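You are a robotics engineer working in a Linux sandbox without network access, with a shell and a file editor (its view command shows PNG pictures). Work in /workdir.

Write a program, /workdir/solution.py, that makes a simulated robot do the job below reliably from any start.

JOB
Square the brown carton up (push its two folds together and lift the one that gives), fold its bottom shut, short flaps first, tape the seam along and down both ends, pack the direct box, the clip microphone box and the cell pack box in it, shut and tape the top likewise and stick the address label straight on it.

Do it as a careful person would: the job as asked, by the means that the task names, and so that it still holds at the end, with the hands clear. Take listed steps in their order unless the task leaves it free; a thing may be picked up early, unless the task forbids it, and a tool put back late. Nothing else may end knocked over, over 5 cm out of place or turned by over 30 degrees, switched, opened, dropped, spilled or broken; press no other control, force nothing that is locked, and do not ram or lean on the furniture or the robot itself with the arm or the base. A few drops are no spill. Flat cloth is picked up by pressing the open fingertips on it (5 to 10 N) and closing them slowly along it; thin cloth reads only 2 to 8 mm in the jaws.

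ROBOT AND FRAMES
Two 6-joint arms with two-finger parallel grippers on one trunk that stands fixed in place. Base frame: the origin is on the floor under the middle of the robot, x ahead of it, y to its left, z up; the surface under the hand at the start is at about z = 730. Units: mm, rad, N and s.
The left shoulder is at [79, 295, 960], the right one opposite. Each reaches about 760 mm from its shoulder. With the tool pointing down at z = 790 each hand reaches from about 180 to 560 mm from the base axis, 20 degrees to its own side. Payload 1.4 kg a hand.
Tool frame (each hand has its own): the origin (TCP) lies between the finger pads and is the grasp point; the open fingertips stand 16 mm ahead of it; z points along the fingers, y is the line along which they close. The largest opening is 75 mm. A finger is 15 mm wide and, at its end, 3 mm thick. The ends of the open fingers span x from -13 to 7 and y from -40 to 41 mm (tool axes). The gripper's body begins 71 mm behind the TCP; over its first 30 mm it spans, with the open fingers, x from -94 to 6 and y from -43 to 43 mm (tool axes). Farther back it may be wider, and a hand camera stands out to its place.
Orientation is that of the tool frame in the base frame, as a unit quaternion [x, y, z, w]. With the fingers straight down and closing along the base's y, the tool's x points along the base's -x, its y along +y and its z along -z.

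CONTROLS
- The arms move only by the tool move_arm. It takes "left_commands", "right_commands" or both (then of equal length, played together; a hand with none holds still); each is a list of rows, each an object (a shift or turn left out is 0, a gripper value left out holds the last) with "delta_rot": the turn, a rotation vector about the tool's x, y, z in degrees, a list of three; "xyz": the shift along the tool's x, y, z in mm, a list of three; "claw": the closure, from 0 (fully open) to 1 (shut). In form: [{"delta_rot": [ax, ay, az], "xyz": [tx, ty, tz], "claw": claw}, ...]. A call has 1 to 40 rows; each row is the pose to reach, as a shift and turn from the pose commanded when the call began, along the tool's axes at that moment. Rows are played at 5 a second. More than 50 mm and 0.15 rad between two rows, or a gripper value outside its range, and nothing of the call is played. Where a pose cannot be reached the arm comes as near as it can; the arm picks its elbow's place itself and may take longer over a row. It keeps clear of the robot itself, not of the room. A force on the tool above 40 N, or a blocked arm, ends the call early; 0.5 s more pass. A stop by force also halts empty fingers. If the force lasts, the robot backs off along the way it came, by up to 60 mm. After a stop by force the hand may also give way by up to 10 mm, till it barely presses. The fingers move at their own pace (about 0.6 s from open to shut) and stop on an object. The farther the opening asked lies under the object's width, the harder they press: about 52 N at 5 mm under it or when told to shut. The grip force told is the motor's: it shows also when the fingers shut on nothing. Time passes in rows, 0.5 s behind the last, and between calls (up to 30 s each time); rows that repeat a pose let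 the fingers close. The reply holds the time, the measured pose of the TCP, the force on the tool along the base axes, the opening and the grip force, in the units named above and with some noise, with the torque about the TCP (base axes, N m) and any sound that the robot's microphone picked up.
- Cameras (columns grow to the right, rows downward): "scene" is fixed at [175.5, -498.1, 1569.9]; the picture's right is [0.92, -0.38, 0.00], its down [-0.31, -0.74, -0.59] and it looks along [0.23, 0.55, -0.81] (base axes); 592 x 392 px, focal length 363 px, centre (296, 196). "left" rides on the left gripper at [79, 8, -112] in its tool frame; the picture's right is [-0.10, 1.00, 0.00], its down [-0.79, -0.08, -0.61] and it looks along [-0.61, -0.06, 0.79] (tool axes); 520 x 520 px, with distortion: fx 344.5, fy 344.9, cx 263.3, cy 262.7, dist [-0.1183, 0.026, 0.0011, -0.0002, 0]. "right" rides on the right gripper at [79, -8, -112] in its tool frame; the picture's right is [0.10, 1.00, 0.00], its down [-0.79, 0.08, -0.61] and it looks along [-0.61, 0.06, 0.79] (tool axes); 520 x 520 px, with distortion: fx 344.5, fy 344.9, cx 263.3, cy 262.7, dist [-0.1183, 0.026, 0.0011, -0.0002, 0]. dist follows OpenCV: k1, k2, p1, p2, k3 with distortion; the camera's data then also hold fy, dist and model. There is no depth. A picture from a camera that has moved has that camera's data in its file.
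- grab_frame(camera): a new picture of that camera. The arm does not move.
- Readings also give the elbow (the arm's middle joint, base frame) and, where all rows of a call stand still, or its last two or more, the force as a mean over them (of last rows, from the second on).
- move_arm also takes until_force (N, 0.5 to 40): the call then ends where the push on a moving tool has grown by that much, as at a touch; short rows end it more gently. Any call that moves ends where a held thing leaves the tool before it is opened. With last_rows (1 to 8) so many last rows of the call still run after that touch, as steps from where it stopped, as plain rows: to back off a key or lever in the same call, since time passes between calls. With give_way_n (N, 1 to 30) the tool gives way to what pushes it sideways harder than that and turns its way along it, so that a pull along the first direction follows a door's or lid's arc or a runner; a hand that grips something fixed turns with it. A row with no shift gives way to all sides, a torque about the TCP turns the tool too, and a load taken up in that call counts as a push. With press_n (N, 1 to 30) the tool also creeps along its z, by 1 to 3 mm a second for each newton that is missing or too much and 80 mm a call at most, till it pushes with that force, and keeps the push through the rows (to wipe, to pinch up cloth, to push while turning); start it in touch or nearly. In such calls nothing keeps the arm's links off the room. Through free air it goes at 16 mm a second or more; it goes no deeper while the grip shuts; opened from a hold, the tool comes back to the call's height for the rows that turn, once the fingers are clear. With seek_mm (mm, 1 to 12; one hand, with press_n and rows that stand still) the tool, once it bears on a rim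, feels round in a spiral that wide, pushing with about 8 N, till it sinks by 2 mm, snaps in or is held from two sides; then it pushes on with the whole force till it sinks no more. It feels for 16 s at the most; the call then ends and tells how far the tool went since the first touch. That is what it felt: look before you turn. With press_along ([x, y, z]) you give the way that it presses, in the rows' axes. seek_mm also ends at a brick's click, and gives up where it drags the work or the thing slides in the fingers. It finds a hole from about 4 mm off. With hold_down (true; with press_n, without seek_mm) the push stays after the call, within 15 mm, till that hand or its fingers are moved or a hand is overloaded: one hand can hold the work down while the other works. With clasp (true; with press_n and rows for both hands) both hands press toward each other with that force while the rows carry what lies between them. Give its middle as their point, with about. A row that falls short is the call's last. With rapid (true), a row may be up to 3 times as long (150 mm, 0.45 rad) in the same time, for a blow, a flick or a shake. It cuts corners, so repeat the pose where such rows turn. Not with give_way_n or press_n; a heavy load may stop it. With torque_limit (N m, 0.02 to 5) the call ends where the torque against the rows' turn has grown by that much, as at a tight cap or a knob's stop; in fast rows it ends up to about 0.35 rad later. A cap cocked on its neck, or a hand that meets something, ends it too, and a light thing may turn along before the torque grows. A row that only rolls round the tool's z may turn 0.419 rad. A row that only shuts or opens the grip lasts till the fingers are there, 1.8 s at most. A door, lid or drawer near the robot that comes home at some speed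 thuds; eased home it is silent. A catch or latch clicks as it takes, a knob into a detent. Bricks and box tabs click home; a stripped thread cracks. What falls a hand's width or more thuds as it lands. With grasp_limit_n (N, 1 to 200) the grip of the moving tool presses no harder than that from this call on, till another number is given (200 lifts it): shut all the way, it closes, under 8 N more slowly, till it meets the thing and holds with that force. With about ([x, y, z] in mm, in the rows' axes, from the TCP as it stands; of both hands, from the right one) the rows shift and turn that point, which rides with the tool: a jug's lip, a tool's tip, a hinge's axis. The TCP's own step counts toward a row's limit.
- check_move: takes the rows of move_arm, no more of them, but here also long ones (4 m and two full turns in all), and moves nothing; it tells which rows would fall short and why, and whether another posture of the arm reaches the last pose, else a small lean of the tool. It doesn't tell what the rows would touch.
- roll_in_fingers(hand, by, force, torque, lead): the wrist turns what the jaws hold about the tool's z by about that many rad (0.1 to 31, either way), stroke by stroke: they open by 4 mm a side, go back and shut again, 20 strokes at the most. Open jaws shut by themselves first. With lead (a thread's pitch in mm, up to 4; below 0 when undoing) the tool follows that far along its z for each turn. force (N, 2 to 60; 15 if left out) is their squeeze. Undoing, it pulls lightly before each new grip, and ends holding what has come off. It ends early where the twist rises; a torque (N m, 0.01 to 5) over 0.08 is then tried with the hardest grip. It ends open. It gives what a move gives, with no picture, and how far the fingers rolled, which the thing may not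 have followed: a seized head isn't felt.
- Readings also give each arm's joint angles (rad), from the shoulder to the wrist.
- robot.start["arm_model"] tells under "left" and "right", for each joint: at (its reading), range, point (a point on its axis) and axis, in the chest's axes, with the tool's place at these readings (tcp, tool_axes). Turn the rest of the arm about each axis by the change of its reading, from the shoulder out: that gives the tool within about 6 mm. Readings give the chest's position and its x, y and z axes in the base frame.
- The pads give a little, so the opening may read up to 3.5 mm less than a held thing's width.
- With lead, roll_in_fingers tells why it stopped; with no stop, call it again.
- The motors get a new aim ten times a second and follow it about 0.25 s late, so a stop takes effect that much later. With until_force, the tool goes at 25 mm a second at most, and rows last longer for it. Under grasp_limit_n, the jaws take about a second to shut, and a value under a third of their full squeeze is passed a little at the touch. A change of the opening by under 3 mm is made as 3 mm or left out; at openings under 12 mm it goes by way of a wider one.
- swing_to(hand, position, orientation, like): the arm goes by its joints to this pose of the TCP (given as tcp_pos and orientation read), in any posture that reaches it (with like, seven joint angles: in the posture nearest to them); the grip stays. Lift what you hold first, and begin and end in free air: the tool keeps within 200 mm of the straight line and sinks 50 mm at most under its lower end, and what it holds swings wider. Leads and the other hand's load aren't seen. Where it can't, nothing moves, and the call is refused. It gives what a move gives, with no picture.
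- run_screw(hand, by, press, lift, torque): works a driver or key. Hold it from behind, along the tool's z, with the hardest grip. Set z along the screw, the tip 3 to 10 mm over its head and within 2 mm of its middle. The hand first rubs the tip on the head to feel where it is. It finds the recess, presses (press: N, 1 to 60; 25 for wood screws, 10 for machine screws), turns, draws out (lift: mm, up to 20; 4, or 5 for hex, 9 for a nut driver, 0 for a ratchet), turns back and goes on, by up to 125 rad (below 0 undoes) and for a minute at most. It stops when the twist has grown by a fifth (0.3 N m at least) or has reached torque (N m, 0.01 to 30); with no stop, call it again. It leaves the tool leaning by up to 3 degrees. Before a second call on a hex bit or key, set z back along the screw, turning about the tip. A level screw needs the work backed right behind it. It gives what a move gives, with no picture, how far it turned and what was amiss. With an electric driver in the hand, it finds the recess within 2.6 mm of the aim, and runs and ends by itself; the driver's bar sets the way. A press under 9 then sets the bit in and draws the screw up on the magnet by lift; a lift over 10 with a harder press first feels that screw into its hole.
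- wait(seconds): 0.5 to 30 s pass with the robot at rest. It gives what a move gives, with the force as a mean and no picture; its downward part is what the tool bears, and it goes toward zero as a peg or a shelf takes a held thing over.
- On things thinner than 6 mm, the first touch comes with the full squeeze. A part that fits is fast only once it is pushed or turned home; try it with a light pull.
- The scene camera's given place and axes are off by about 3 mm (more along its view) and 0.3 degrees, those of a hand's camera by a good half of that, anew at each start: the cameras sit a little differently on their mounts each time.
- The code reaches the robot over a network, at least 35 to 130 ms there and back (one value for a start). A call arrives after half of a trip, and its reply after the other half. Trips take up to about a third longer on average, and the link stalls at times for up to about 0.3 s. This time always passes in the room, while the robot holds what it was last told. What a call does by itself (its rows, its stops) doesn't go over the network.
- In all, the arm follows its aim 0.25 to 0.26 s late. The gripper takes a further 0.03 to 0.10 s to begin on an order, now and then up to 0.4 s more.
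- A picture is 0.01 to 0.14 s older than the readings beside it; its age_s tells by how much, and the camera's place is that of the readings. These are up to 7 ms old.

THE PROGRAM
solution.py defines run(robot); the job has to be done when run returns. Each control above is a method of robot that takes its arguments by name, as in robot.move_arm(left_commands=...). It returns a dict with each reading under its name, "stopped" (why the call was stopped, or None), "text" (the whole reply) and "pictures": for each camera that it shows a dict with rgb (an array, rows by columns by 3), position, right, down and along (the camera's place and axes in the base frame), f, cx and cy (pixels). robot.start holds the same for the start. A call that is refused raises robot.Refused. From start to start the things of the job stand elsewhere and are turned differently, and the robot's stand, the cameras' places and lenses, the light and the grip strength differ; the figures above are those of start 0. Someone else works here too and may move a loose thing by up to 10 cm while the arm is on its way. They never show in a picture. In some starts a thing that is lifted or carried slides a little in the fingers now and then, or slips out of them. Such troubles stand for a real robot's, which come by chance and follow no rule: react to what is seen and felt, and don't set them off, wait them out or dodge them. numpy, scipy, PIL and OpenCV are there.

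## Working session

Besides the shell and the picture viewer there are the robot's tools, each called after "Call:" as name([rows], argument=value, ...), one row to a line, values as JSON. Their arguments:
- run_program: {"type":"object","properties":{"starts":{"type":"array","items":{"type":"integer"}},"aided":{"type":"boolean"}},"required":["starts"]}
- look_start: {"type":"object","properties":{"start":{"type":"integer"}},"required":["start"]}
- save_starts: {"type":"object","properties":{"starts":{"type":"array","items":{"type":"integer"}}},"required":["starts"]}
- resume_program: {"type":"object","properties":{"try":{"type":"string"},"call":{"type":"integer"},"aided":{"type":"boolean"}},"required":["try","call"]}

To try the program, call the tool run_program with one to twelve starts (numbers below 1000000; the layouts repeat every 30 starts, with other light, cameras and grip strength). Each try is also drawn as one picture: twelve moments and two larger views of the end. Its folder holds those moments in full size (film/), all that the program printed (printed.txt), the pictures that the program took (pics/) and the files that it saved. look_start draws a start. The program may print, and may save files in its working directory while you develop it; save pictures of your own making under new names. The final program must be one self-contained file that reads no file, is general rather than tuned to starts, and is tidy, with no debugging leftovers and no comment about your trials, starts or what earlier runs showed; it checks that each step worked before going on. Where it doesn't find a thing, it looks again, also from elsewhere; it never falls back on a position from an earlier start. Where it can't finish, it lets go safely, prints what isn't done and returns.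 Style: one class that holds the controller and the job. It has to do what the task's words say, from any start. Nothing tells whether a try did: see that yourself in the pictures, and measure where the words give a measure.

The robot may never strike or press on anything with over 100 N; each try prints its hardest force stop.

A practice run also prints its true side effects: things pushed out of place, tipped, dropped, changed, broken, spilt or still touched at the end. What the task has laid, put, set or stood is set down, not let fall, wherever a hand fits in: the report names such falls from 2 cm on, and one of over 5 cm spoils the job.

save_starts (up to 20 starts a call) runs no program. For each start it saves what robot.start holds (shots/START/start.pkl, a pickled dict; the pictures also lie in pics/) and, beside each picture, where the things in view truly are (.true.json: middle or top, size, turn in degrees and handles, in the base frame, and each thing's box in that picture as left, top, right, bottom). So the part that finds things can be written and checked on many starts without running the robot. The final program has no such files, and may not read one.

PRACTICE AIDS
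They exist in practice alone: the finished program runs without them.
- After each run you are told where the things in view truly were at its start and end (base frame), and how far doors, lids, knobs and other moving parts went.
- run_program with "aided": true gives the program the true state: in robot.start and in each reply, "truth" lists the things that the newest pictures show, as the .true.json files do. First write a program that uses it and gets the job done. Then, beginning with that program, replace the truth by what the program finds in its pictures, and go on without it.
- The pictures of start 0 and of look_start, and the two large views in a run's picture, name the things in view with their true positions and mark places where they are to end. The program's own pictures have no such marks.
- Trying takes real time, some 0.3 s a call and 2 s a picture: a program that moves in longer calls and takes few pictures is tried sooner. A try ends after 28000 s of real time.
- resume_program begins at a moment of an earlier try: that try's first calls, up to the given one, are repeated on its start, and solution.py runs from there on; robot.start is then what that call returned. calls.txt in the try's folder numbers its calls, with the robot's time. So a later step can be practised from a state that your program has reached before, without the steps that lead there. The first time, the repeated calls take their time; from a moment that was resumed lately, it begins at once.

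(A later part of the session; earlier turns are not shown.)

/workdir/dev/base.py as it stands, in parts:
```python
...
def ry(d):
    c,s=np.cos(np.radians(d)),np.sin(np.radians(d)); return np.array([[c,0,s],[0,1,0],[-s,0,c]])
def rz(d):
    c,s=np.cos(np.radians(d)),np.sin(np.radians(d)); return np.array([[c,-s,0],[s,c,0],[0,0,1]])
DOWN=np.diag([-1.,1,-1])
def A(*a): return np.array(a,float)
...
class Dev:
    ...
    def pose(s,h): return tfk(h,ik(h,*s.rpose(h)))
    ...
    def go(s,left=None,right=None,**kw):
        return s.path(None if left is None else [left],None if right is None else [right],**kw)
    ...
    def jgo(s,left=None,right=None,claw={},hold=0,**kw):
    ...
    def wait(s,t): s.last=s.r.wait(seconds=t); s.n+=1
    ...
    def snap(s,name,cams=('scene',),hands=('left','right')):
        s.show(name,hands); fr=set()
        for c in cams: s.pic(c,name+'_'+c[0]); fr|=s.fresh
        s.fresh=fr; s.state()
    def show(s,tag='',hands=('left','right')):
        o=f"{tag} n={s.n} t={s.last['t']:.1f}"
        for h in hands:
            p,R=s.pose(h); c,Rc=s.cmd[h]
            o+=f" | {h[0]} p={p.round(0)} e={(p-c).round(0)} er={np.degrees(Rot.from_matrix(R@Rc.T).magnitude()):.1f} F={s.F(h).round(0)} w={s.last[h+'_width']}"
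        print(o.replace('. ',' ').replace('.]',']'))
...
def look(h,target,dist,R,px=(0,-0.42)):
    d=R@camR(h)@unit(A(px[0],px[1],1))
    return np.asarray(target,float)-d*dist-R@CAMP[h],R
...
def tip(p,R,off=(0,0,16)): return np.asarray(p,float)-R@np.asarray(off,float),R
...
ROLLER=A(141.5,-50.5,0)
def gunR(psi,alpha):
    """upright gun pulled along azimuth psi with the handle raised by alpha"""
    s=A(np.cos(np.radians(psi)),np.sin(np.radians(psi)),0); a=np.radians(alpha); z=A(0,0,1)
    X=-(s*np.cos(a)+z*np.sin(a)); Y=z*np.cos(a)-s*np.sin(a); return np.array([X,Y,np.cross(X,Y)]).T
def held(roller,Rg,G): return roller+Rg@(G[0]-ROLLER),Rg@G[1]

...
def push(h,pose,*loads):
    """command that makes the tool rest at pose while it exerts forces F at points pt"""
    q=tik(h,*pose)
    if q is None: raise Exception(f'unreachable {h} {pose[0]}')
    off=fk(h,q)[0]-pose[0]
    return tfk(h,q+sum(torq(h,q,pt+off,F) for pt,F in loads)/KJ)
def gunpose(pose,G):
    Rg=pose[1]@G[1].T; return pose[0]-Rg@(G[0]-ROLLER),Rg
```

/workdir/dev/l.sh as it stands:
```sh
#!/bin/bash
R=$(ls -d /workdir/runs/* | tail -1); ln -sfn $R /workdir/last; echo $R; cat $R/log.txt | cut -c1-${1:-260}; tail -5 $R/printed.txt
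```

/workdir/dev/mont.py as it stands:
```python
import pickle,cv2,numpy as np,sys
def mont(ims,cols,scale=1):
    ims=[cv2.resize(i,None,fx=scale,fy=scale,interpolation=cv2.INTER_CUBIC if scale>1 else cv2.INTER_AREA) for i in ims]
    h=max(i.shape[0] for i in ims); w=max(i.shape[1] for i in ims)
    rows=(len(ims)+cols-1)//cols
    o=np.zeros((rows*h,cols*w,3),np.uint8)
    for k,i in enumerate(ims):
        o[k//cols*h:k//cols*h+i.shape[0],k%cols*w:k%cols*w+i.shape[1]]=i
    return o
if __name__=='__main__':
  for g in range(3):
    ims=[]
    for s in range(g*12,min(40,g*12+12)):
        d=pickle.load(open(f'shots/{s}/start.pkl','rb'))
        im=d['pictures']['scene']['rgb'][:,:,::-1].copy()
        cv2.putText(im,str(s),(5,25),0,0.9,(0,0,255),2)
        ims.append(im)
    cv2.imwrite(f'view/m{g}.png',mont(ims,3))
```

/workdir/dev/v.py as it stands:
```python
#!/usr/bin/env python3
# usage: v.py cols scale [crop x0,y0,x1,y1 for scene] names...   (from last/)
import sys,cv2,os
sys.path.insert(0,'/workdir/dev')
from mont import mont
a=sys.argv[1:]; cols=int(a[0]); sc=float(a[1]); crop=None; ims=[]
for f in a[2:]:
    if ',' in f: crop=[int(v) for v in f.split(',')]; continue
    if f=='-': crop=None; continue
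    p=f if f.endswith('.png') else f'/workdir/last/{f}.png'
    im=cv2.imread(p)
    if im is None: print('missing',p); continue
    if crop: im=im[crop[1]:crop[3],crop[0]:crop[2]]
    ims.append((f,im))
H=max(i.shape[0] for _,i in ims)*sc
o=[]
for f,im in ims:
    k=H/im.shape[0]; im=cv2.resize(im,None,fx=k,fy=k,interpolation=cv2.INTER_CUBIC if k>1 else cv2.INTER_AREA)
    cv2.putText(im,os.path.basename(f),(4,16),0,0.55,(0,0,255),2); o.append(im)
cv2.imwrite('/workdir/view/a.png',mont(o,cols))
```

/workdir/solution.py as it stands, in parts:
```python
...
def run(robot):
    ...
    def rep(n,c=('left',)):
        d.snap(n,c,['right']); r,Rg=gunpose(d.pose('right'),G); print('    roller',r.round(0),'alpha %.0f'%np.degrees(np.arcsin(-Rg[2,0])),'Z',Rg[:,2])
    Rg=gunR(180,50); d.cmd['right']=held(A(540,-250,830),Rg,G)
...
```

View /workdir/start0/pics/000_scene.png

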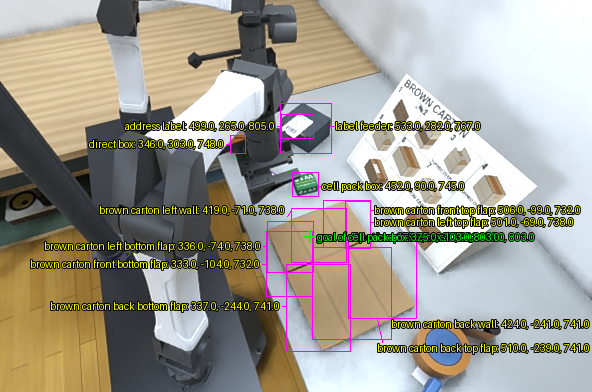

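```bash
cd /workdir && python3 dev/v.py 3 1.0 c0_l d0_l c1_l d1_l c2_l d2_l && cat last/log.txt | cut -c1-250; tail -30 last/printed.txt | cut -c1-400
```

```text
press n=3 t=26.8 | l p=[444 -97 742] e=[ 17 -23  27] er=6.9 F=[ 0  3 31] w=74.9 | r p=[ 427 -249 1003] e=[ -2  -1 -10] er=4.2 F=[-1  0 -4] w=21.8
a0 n=4 t=28.3 | r p=[ 347 -248  971] e=[ -3  -0 -11] er=4.7 F=[ 1 -2 -4] w=21.8
   
    roller [ 476. -250.  800.] alpha 44 Z [-0.01 -1.   -0.  ]
b0 n=7 t=36.3 | r p=[ 337 -246  919] e=[16  0 20] er=14.3 F=[-0 -2 10] w=21.8
   
    roller [ 460. -248.  743.] alpha 46 Z [ 0.01 -1.    0.01]
c0 n=8 t=39.4 | r p=[ 299 -247  917] e=[18 -2 13] er=13.2 F=[2 0 7] w=21.8
    Bbf=0 Btf=0 Bw=178 Fbf=0 Ftf=0 lbf=0 ltf=0 lw=2 inside [393.0, -87.0, 803.0] -90  gun [361.0, -241.0, 886.0] 4 91
    roller [ 423. -251.  743.] alpha 46 Z [ 0.02 -1.    0.02]
d0 n=10 t=42.5 | r p=[ 306 -248  965] e=[-5 -0 -9] er=4.1 F=[-1  0 -5] w=21.8
    Bbf=0 Btf=0 Bw=178 Fbf=0 Ftf=0 lbf=0 ltf=0 lw=2 inside [393.0, -87.0, 803.0] -90  gun [369.0, -247.0, 927.0] 2 92
    roller [ 434. -249.  793.] alpha 44 Z [-0.01 -1.   -0.01]
a1 n=12 t=44.9 | r p=[ 486 -247 1018] e=[-3 -2 -7] er=2.8 F=[-2  1 -4] w=21.8
   
    roller [ 477. -246.  804.] alpha 83 Z [-0.01 -1.   -0.01]
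b1 n=15 t=51.9 | r p=[ 485 -248  966] e=[ 1  3 13] er=3.2 F=[-1 -0  7] w=21.8
   
    roller [ 473. -251.  752.] alpha 84 Z [ 0. -1.  0.]
c1 n=16 t=55.1 | r p=[ 449 -248  967] e=[ 4  4 12] er=3.9 F=[ 3 -1  5] w=21.8
    Bbf=0 Btf=0 Bw=178 Fbf=0 Ftf=0 lbf=0 ltf=0 lw=2 inside [393.0, -87.0, 803.0] -90  gun [474.0, -243.0, 902.0] 21 93
    roller [ 441. -247.  753.] alpha 83 Z [-0.   -1.   -0.01]
d1 n=18 t=57.9 | r p=[ 446 -246 1008] e=[ -3  -1 -11] er=3.3 F=[ 2 -1 -5] w=21.8
    Bbf=0 Btf=0 Bw=178 Fbf=0 Ftf=0 lbf=0 ltf=0 lw=2 inside [393.0, -87.0, 803.0] -90  gun [471.0, -244.0, 940.0] 16 92
    roller [ 436. -247.  794.] alpha 84 Z [-0.   -1.   -0.01]
a2 n=20 t=61.1 | r p=[ 284 -247  899] e=[-8  3 -8] er=4.9 F=[-1  0 -4] w=21.8
   
    roller [ 470. -249.  793.] alpha 21 Z [-0.   -1.   -0.01]
b2 n=23 t=68.1 | r p=[ 278 -246  854] e=[13 -5  1] er=9.5 F=[1 0 4] w=21.8
   
    roller [ 461. -247.  744.] alpha 22 Z [ 0.01 -1.    0.  ]
EXTRA {'right hand out of reach, approached as far as the arm can': "row 4 (row 4: the arm would meet the robot's body; short by 3.0 mm and 0.0 rad)"}
c2 n=24 t=69.5 | r p=[ 265 -245  854] e=[37 -3 -6] er=7.4 F=[1 0 3] w=21.8
    Bbf=0 Btf=0 Bw=178 Fbf=0 Ftf=0 lbf=0 ltf=0 lw=2 inside [393.0, -87.0, 803.0] -90  gun [344.0, -239.0, 848.0] 3 91
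    roller [ 449. -245.  745.] alpha 22 Z [ 0.02 -1.    0.01]
d2 n=26 t=71.7 | r p=[ 269 -246  884] e=[ 19   3 -14] er=6.1 F=[-0 -1 -4] w=21.8
    Bbf=0 Btf=0 Bw=178 Fbf=0 Ftf=0 lbf=0 ltf=0 lw=2 inside [393.0, -87.0, 803.0] -90  gun [349.0, -247.0, 869.0] -1 89
    roller [ 448. -255.  767.] alpha 24 Z [-0.03 -1.    0.02]
```

View /workdir/view/a.png

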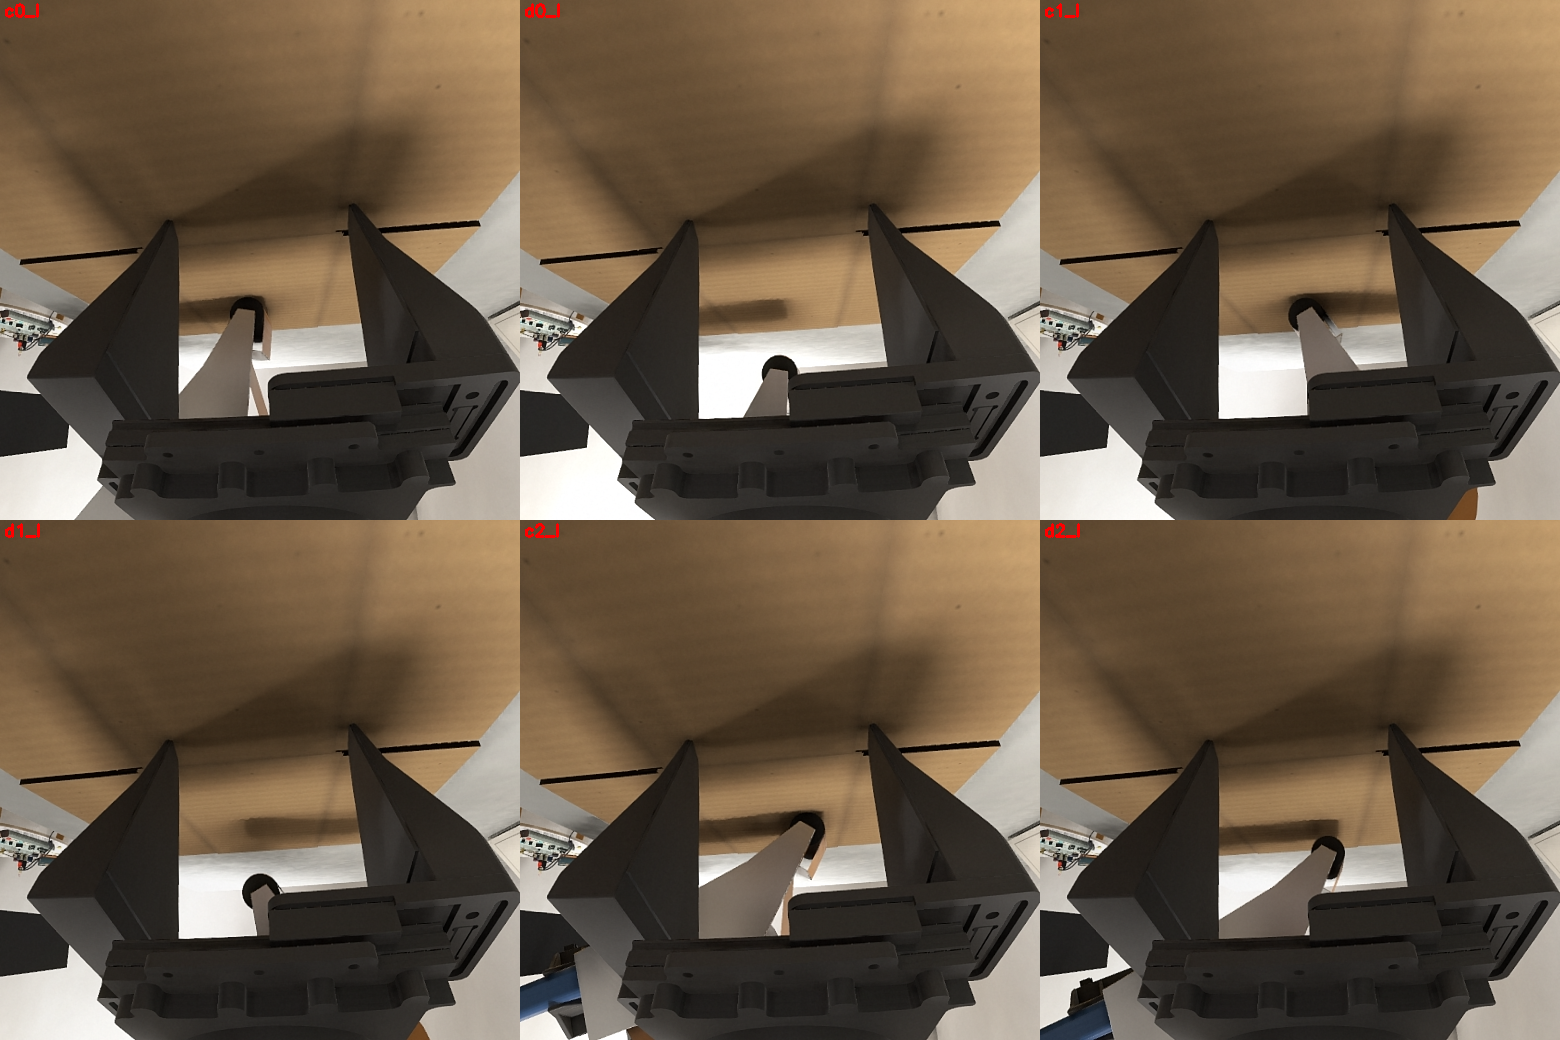

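```bash
cd /workdir && python3 dev/v.py 3 3.5 170,280,330,420 c0_l c2_l c1_l  && cp view/a.png view/b.png && python3 dev/v.py 3 1.2 runs/005_start16/g2.png runs/005_start16/g4.png runs/005_start16/g5.png runs/008_start16/g4_l.png runs/008_start16/g4_r.png runs/008_start16/g0_r.png
```

```text
(no output)
```

View /workdir/view/b.png

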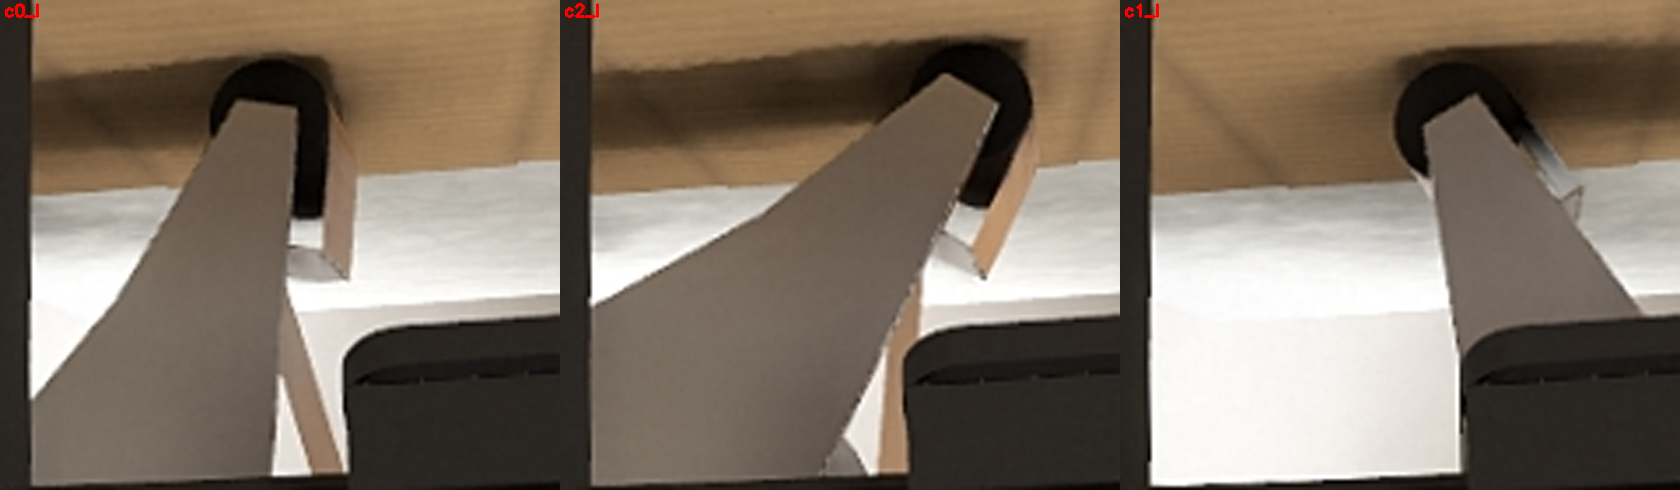

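View /workdir/view/a.png

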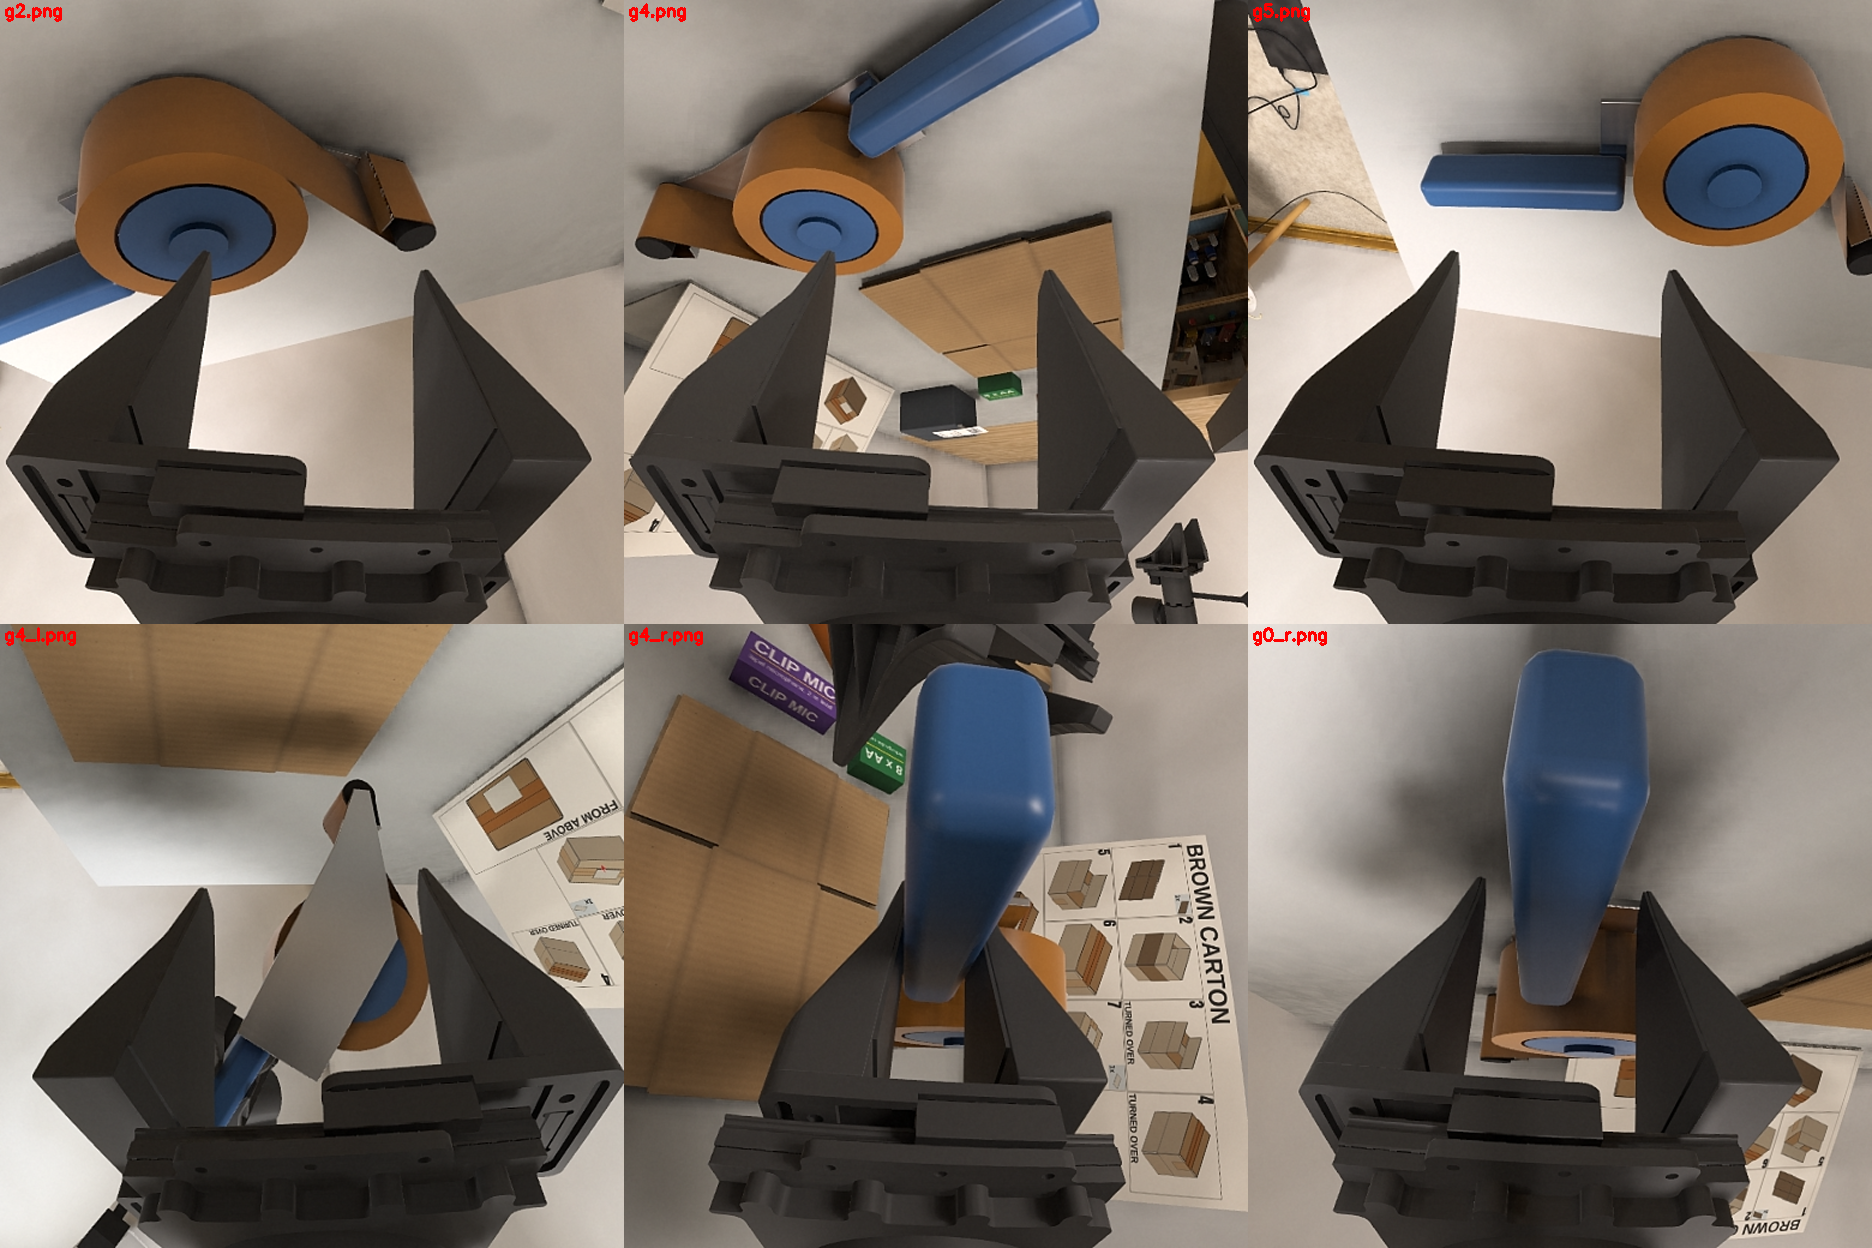

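```bash
cd /workdir && cat > dev/e6.py <<'E'

def run(robot):
    d=Dev(robot); eps=30
    G=(A(-70,-17,-2),ry(-eps)@DOWN)
    def gun(r,al,F=A(0,0,0),psi=180):
        Rg=gunR(psi,al); return push('right',held(r,Rg,G),(r+Rg@(A(10,0,0)-ROLLER),A(0,0,3.3)),(r,F))
    def rep(n,c=('left',)):
        d.snap(n,c,['right']); r,Rg=gunpose(d.pose('right'),G); print('    roller',r.round(0),'alpha %.0f'%np.degrees(np.arcsin(-Rg[2,0])),'Z',Rg[:,2])
    Rg=gunR(180,50); d.cmd['right']=held(A(540,-250,830),Rg,G)
    d.jgo(left=look('left',A(470,-250,770),260,rz(-90)@ry(-48)@DOWN,(0,-.3)))
    for k,(al,F,x0,x1,y,z) in enumerate(((60,8,430,480,-250,755),(70,24,480,430,-250,755),(50,8,520,470,-380,742))):
        d.go(right=gun(A(x0,y,z+35),al),hold=2)
        d.go(right=gun(A(x0,y,z),al),step=8); d.go(right=gun(A(x0,y,z),al,A(0,0,-F)),step=4,hold=2); d.wait(6); rep(f'b{k}',())
        d.go(right=gun(A(x1,y,z),al,A(0,0,-F)),step=2,hold=2); rep(f'c{k}',())
        d.go(right=gun(A(x1,y,z+30),al),step=8,hold=2); rep(f'd{k}')
    d.go(right=gun(A(450,-200,850),53),hold=2)
    RL=rz(-75)@ry(-70)@DOWN
    d.jgo(left=tip(A(500,-205,865),RL),claw={'left':1},hold=2); rep('f0',('left','scene'))
    for k,x in enumerate((475,490,505,450,380)):
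        d.go(right=gun(A(x,-200,850),53),step=5,hold=3); rep(f'f{k+1}',('left','scene')); d.show('',['left'])
E
cat dev/base.py dev/e6.py > solution.py
```

```text
(no output)
```

Call:
resume_program(try="runs/008_start16", call=17, aided=true)

```text
start 16: the program ran to its end; ended at 108 s after 41 calls; force stops 0; side effects: post gun is still touched; picture: runs/011_start16/film.png
truly, at the start (base frame, mm): brown carton middle [438.0, -86.0, 732.0], turned -90.0 degrees; direct box middle [439.0, 210.0, 748.0], turned 133.0 degrees; brown carton inside top [393.0, -86.0, 803.0], turned -90.0 degrees; clip microphone box middle [405.0, 83.0, 746.0], turned -1.0 degrees; cell pack box middle [526.0, 56.0, 745.0], turned -176.0 degrees; address label middle [621.0, 104.0, 805.0], turned -90.0 degrees; brown carton front bottom flap middle [352.0, -86.0, 732.0], turned to 0.0 degrees (shut 90.0, open 0.0); brown carton left bottom flap middle [356.0, -56.0, 738.0], turned to 0.0 degrees (shut 90.0, open 0.0); brown carton back bottom flap middle [352.0, -226.0, 741.0], turned to 0.0 degrees (shut 90.0, open 0.0); brown carton left wall middle [438.0, -56.0, 738.0], turned to 2.0 degrees (shut 90.0, open 0.0); brown carton back wall middle [438.0, -226.0, 741.0], turned to 178.0 degrees (shut 90.0, open 0.0); brown carton left top flap middle [520.0, -56.0, 738.0], turned to 0.0 degrees (shut 90.0, open 0.0); brown carton front top flap middle [524.0, -86.0, 732.0], turned to 0.0 degrees (shut 90.0, open 0.0); brown carton back top flap middle [524.0, -226.0, 741.0], turned to 0.0 degrees (shut 90.0, open 0.0); blue tape gun middle [462.0, -472.0, 759.0], turned 10.0 degrees; label feeder middle [659.0, 104.0, 767.0], turned -90.0 degrees
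truly, at the end (base frame, mm): direct box middle [439.0, 210.0, 748.0], turned 133.0 degrees; brown carton inside top [393.0, -86.0, 803.0], turned -90.0 degrees; clip microphone box middle [405.0, 83.0, 746.0], turned -1.0 degrees; cell pack box middle [526.0, 56.0, 745.0], turned -176.0 degrees; address label middle [621.0, 104.0, 805.0], turned -90.0 degrees; blue tape gun middle [334.0, -202.0, 997.0], turned -6.0 degrees; brown carton back top flap middle [524.0, -226.0, 741.0], turned to 0.0 degrees (shut 90.0, open 0.0); brown carton back wall middle [438.0, -226.0, 741.0], turned to 178.0 degrees (shut 90.0, open 0.0); brown carton front top flap middle [524.0, -86.0, 732.0], turned to -0.0 degrees (shut 90.0, open 0.0); brown carton left top flap middle [520.0, -56.0, 738.0], turned to 0.0 degrees (shut 90.0, open 0.0); brown carton left wall middle [438.0, -56.0, 738.0], turned to 2.0 degrees (shut 90.0, open 0.0); brown carton back bottom flap middle [352.0, -226.0, 741.0], turned to 0.0 degrees (shut 90.0, open 0.0); brown carton front bottom flap middle [352.0, -86.0, 732.0], turned to -0.0 degrees (shut 90.0, open 0.0); brown carton left bottom flap middle [356.0, -56.0, 738.0], turned to 0.0 degrees (shut 90.0, open 0.0); carton leaflet middle [807.0, -196.0, 863.0], turned -90.0 degrees; label feeder middle [659.0, 104.0, 767.0], turned -90.0 degrees
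truly, parts that move: brown carton front bottom flap turns from 90 (shut) to 0 (open) degrees: 0 at the start, 0 to 0 on the way, -0 at the end; brown carton left bottom flap turns from 90 (shut) to 0 (open) degrees: 0 at the start, 0 to 0 on the way, 0 at the end; brown carton back bottom flap turns from 90 (shut) to 0 (open) degrees: 0 at the start, 0 to 0 on the way, 0 at the end; brown carton left wall turns from 90 (shut) to 0 (open) degrees: 2 at the start, 2 to 2 on the way, 2 at the end; brown carton back wall turns from 90 (shut) to 0 (open) degrees: 178 at the start, 178 to 178 on the way, 178 at the end; brown carton left top flap turns from 90 (shut) to 0 (open) degrees: 0 at the start, 0 to 0 on the way, 0 at the end; brown carton front top flap turns from 90 (shut) to 0 (open) degrees: 0 at the start, 0 to 0 on the way, -0 at the end; brown carton back top flap turns from 90 (shut) to 0 (open) degrees: 0 at the start, 0 to 0 on the way, 0 at the end
```

```bash
cd /workdir && dev/l.sh 200 | grep -v '^ *$' | grep -v Bbf; python3 dev/v.py 3 1.0 d0_l d1_l d2_l f0_l f1_l f2_l f3_l f4_l f5_l
```

```text
/workdir/runs/011_start16
b0 n=5 t=33.2 | r p=[ 350 -247  950] e=[ 6  1 12] er=5.7 F=[-0  0  5] w=21.8
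    roller [ 424. -250.  749.] alpha 61 Z [ 0.01 -1.    0.01]
c0 n=6 t=39.4 | r p=[ 396 -245  952] e=[ 3  4 18] er=5.5 F=[-2  1  9] w=21.8
    roller [ 462. -243.  748.] alpha 63 Z [-0.   -1.   -0.02]
d0 n=7 t=42.1 | r p=[ 404 -248  988] e=[ -3  -1 -12] er=4.1 F=[ 1 -1 -5] w=21.8
    roller [ 483. -253.  789.] alpha 59 Z [ 0.   -1.    0.01]
b1 n=12 t=58.4 | r p=[ 427 -246  946] e=[26 18 68] er=22.4 F=[-2 -4 34] w=22.8
    roller [ 452. -236.  734.] alpha 74 Z [ 0.01 -1.   -0.05]
c1 n=13 t=64.3 | r p=[ 385 -247  940] e=[32 17 51] er=23.4 F=[ 2  1 20] w=23.8
    roller [ 440. -247.  733.] alpha 66 Z [ 0.04 -1.    0.  ]
d1 n=14 t=68.7 | r p=[ 389 -249  998] e=[ -4  -2 -11] er=3.6 F=[ 0 -1 -5] w=21.8
    roller [ 431. -253.  788.] alpha 70 Z [-0.   -1.    0.01]
b2 n=19 t=81.8 | r p=[ 407 -377  920] e=[10 -0 13] er=5.7 F=[-2  1  7] w=21.8
    roller [ 514. -377.  735.] alpha 51 Z [ 0.01 -1.   -0.01]
c2 n=20 t=87.7 | r p=[ 360 -376  919] e=[12  1  8] er=6.2 F=[ 2 -1  4] w=21.8
    roller [ 471. -377.  736.] alpha 50 Z [ 0.01 -1.   -0.  ]
d2 n=21 t=90.3 | r p=[ 360 -378  959] e=[-5 -1 -9] er=3.2 F=[ 1 -1 -5] w=21.8
    roller [ 469. -382.  775.] alpha 50 Z [-0.   -1.    0.01]
f0 n=24 t=94.4 | r p=[ 351 -197 1046] e=[-0 -1 -8] er=3.9 F=[ 1 -1 -4] w=21.8
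    roller [ 453. -198.  858.] alpha 52 Z [ 0. -1. -0.]
f1 n=27 t=96.7 | r p=[ 374 -197 1045] e=[-2 -0 -9] er=4.8 F=[-3 -0 -4] w=21.8
    roller [ 473. -198.  856.] alpha 53 Z [-0.01 -1.   -0.01]
 n=29 t=96.7 | l p=[ 499 -187  868] e=[ 3  4 -3] er=0.7 F=[ 2  0 -0] w=0.0
f2 n=30 t=98.6 | r p=[ 388 -197 1045] e=[ -3  -0 -10] er=6.0 F=[-4 -1 -4] w=21.8
    roller [ 483. -198.  854.] alpha 54 Z [-0.01 -1.   -0.01]
 n=32 t=98.6 | l p=[ 504 -184  867] e=[ 7  6 -3] er=2.1 F=[ 3  1 -1] w=0.0
f3 n=33 t=100.5 | r p=[ 401 -197 1045] e=[ -4  -0 -10] er=7.2 F=[-6  0 -3] w=21.8
    roller [ 493. -198.  852.] alpha 56 Z [-0.02 -1.   -0.01]
 n=35 t=100.5 | l p=[ 507 -182  866] e=[11  9 -4] er=3.2 F=[ 4  2 -1] w=0.0
f4 n=36 t=103.9 | r p=[ 351 -197 1043] e=[ -0  -1 -11] er=4.1 F=[ 2 -1 -4] w=21.8
    roller [ 453. -200.  855.] alpha 52 Z [-0. -1.  0.]
 n=38 t=103.9 | l p=[ 496 -188  868] e=[ 0  3 -3] er=0.5 F=[ 1 -1 -0] w=0.0
f5 n=39 t=108.0 | r p=[ 281 -198 1042] e=[ -2  -1 -10] er=4.2 F=[ 1 -0 -4] w=21.8
    roller [ 381. -201.  853.] alpha 53 Z [-0. -1.  0.]
 n=41 t=108.0 | l p=[ 496 -188  868] e=[-0  3 -3] er=0.5 F=[ 1 -1 -0] w=0.0
```

View /workdir/view/a.png

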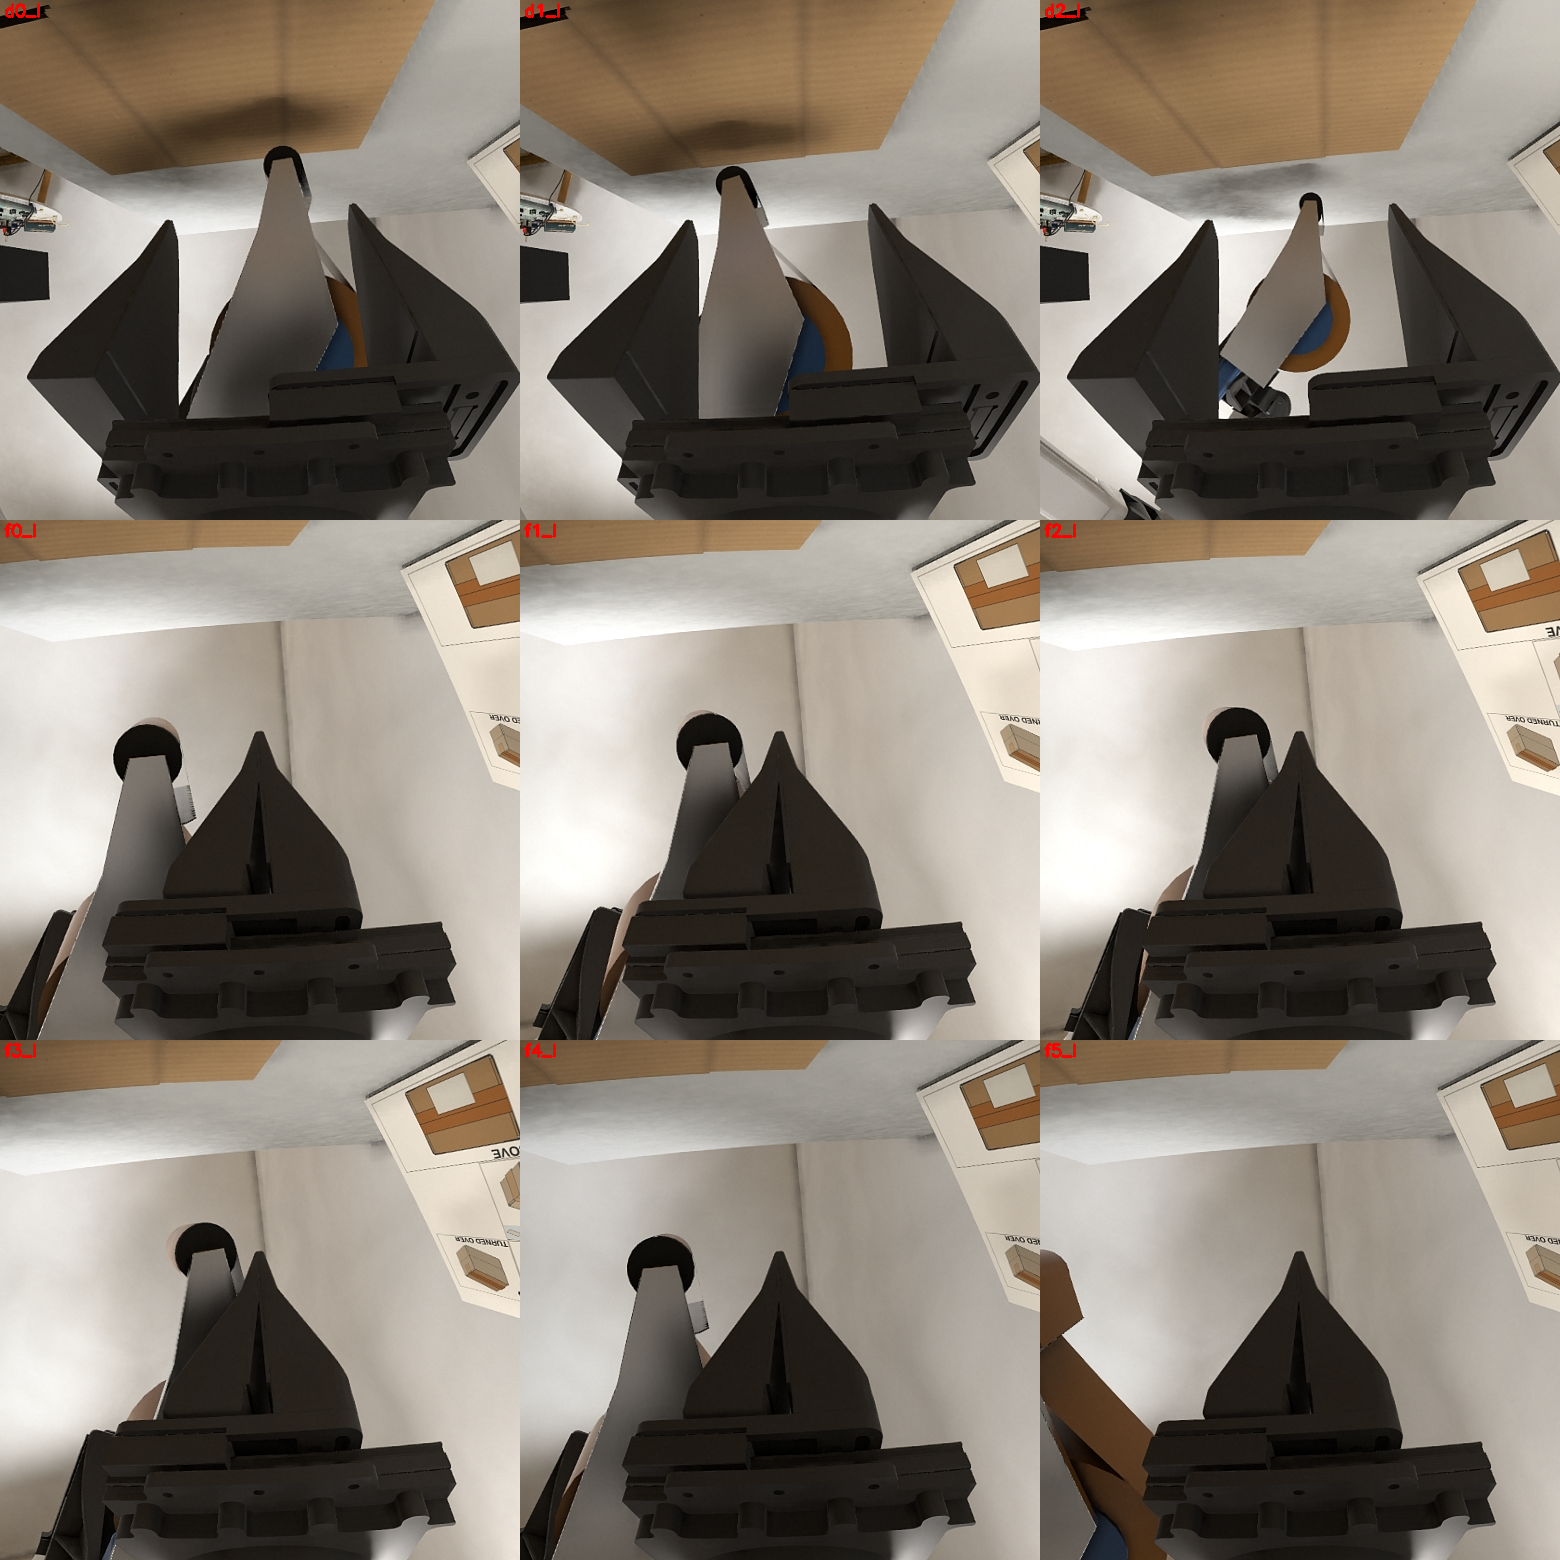

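```bash
cd /workdir && cat > dev/e6.py <<'E'

def run(robot):
    d=Dev(robot); eps=30
    G=(A(-70,-17,-2),ry(-eps)@DOWN)
    def gun(r,al,F=A(0,0,0),psi=180):
        Rg=gunR(psi,al); return push('right',held(r,Rg,G),(r+Rg@(A(10,0,0)-ROLLER),A(0,0,3.3)),(r,F))
    def rep(n,c=('left',)):
        d.snap(n,c,['right']); r,Rg=gunpose(d.pose('right'),G); print('    roller',r.round(0),'alpha %.0f'%np.degrees(np.arcsin(-Rg[2,0])),'Z',Rg[:,2])
    Rg=gunR(180,50); d.cmd['right']=held(A(540,-250,830),Rg,G)
    d.jgo(left=look('left',A(470,-70,770),260,rz(-90)@ry(-48)@DOWN,(0,-.3)))
    for k,(al,F,x0,x1,y,z) in enumerate(((50,8,550,505,-200,755),(50,8,480,430,-56,753))):
        d.go(right=gun(A(x0,y,z+35),al),hold=2)
        d.go(right=gun(A(x0,y,z),al),step=8); d.go(right=gun(A(x0,y,z),al,A(0,0,-F)),step=4,hold=2); d.wait(2); rep(f'b{k}',())
        d.go(right=gun(A(x1,y,z),al,A(0,0,-F)),step=2,hold=2); rep(f'c{k}')
        d.go(right=gun(A(x1,y,z+30),al),step=8,hold=2); rep(f'd{k}')
E
cat dev/base.py dev/e6.py > solution.py
```

```text
(no output)
```

Call:
resume_program(try="runs/008_start16", call=17, aided=true)

```text
start 16: the program ran to its end; ended at 58 s after 17 calls; force stops 0; side effects: post gun is still touched; picture: runs/012_start16/film.png
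truly, at the start (base frame, mm): brown carton middle [438.0, -86.0, 732.0], turned -90.0 degrees; direct box middle [439.0, 210.0, 748.0], turned 133.0 degrees; brown carton inside top [393.0, -86.0, 803.0], turned -90.0 degrees; clip microphone box middle [405.0, 83.0, 746.0], turned -1.0 degrees; cell pack box middle [526.0, 56.0, 745.0], turned -176.0 degrees; address label middle [621.0, 104.0, 805.0], turned -90.0 degrees; brown carton front bottom flap middle [352.0, -86.0, 732.0], turned to 0.0 degrees (shut 90.0, open 0.0); brown carton left bottom flap middle [356.0, -56.0, 738.0], turned to 0.0 degrees (shut 90.0, open 0.0); brown carton back bottom flap middle [352.0, -226.0, 741.0], turned to 0.0 degrees (shut 90.0, open 0.0); brown carton left wall middle [438.0, -56.0, 738.0], turned to 2.0 degrees (shut 90.0, open 0.0); brown carton back wall middle [438.0, -226.0, 741.0], turned to 178.0 degrees (shut 90.0, open 0.0); brown carton left top flap middle [520.0, -56.0, 738.0], turned to 0.0 degrees (shut 90.0, open 0.0); brown carton front top flap middle [524.0, -86.0, 732.0], turned to 0.0 degrees (shut 90.0, open 0.0); brown carton back top flap middle [524.0, -226.0, 741.0], turned to 0.0 degrees (shut 90.0, open 0.0); blue tape gun middle [462.0, -472.0, 759.0], turned 10.0 degrees; label feeder middle [659.0, 104.0, 767.0], turned -90.0 degrees
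truly, at the end (base frame, mm): brown carton middle [438.0, -86.0, 732.0], turned -90.0 degrees; direct box middle [439.0, 210.0, 748.0], turned 133.0 degrees; clip microphone box middle [405.0, 83.0, 746.0], turned -1.0 degrees; cell pack box middle [526.0, 56.0, 745.0], turned -176.0 degrees; address label middle [621.0, 104.0, 805.0], turned -90.0 degrees; blue tape gun middle [381.0, -52.0, 929.0], turned 3.0 degrees; brown carton left wall middle [438.0, -56.0, 738.0], turned to 2.0 degrees (shut 90.0, open 0.0); brown carton left top flap middle [520.0, -56.0, 738.0], turned to 0.0 degrees (shut 90.0, open 0.0); brown carton front top flap middle [524.0, -86.0, 732.0], turned to 0.0 degrees (shut 90.0, open 0.0); brown carton left bottom flap middle [355.0, -56.0, 738.0], turned to 0.0 degrees (shut 90.0, open 0.0); brown carton front bottom flap middle [352.0, -86.0, 732.0], turned to 0.0 degrees (shut 90.0, open 0.0); label feeder middle [659.0, 104.0, 767.0], turned -90.0 degrees; brown carton back wall middle [438.0, -226.0, 741.0], turned to 178.0 degrees (shut 90.0, open 0.0); brown carton back bottom flap middle [352.0, -226.0, 741.0], turned to 0.0 degrees (shut 90.0, open 0.0); brown carton back top flap middle [524.0, -226.0, 740.0], turned to 0.5 degrees (shut 90.0, open 0.0); carton leaflet middle [807.0, -196.0, 863.0], turned -90.0 degrees
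truly, parts that move: brown carton front bottom flap turns from 90 (shut) to 0 (open) degrees: 0 at the start, 0 to 0 on the way, 0 at the end; brown carton left bottom flap turns from 90 (shut) to 0 (open) degrees: 0 at the start, 0 to 0 on the way, 0 at the end; brown carton back bottom flap turns from 90 (shut) to 0 (open) degrees: 0 at the start, 0 to 0 on the way, 0 at the end; brown carton left wall turns from 90 (shut) to 0 (open) degrees: 2 at the start, 2 to 2 on the way, 2 at the end; brown carton back wall turns from 90 (shut) to 0 (open) degrees: 178 at the start, 178 to 178 on the way, 178 at the end; brown carton left top flap turns from 90 (shut) to 0 (open) degrees: 0 at the start, 0 to 0 on the way, 0 at the end; brown carton front top flap turns from 90 (shut) to 0 (open) degrees: 0 at the start, 0 to 0 on the way, 0 at the end; brown carton back top flap turns from 90 (shut) to 0 (open) degrees: 0 at the start, 0 to 0.6 on the way, 0.5 at the end
```

```bash
cd /workdir && dev/l.sh 200 | grep -v '^ *$' | grep -v Bbf; python3 dev/v.py 2 1.3 0,0,520,380 c0_l d0_l c1_l d1_l
```

```text
/workdir/runs/012_start16
b0 n=5 t=29.9 | r p=[ 436 -198  930] e=[ 7  1 18] er=10.2 F=[-1 -1  8] w=21.8
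    roller [ 544. -199.  745.] alpha 51 Z [ 0.01 -1.   -0.  ]
c0 n=6 t=35.4 | r p=[ 392 -198  930] e=[ 7  1 16] er=10.6 F=[ 2 -1  5] w=21.8
    roller [ 502. -201.  747.] alpha 50 Z [ 0.01 -1.    0.01]
d0 n=8 t=38.2 | r p=[ 396 -197  972] e=[ -1  -0 -12] er=4.6 F=[-0 -0 -5] w=21.8
    roller [ 508. -201.  790.] alpha 49 Z [-0.01 -1.    0.01]
b1 n=13 t=48.4 | r p=[363 -55 928] e=[ 7  6 26] er=12.5 F=[-1 -1  9] w=21.8
    roller [473. -58. 745.] alpha 50 Z [ 0.01 -1.    0.01]
c1 n=14 t=54.5 | r p=[316 -56 928] e=[11  6 25] er=13.0 F=[2 0 6] w=21.8
    roller [429. -61. 746.] alpha 49 Z [ 0.   -1.    0.02]
d1 n=16 t=57.7 | r p=[322 -53 973] e=[ -2  -3 -15] er=5.4 F=[ 2  0 -5] w=21.8
    roller [436. -55. 791.] alpha 49 Z [-0.01 -1.   -0.  ]
```

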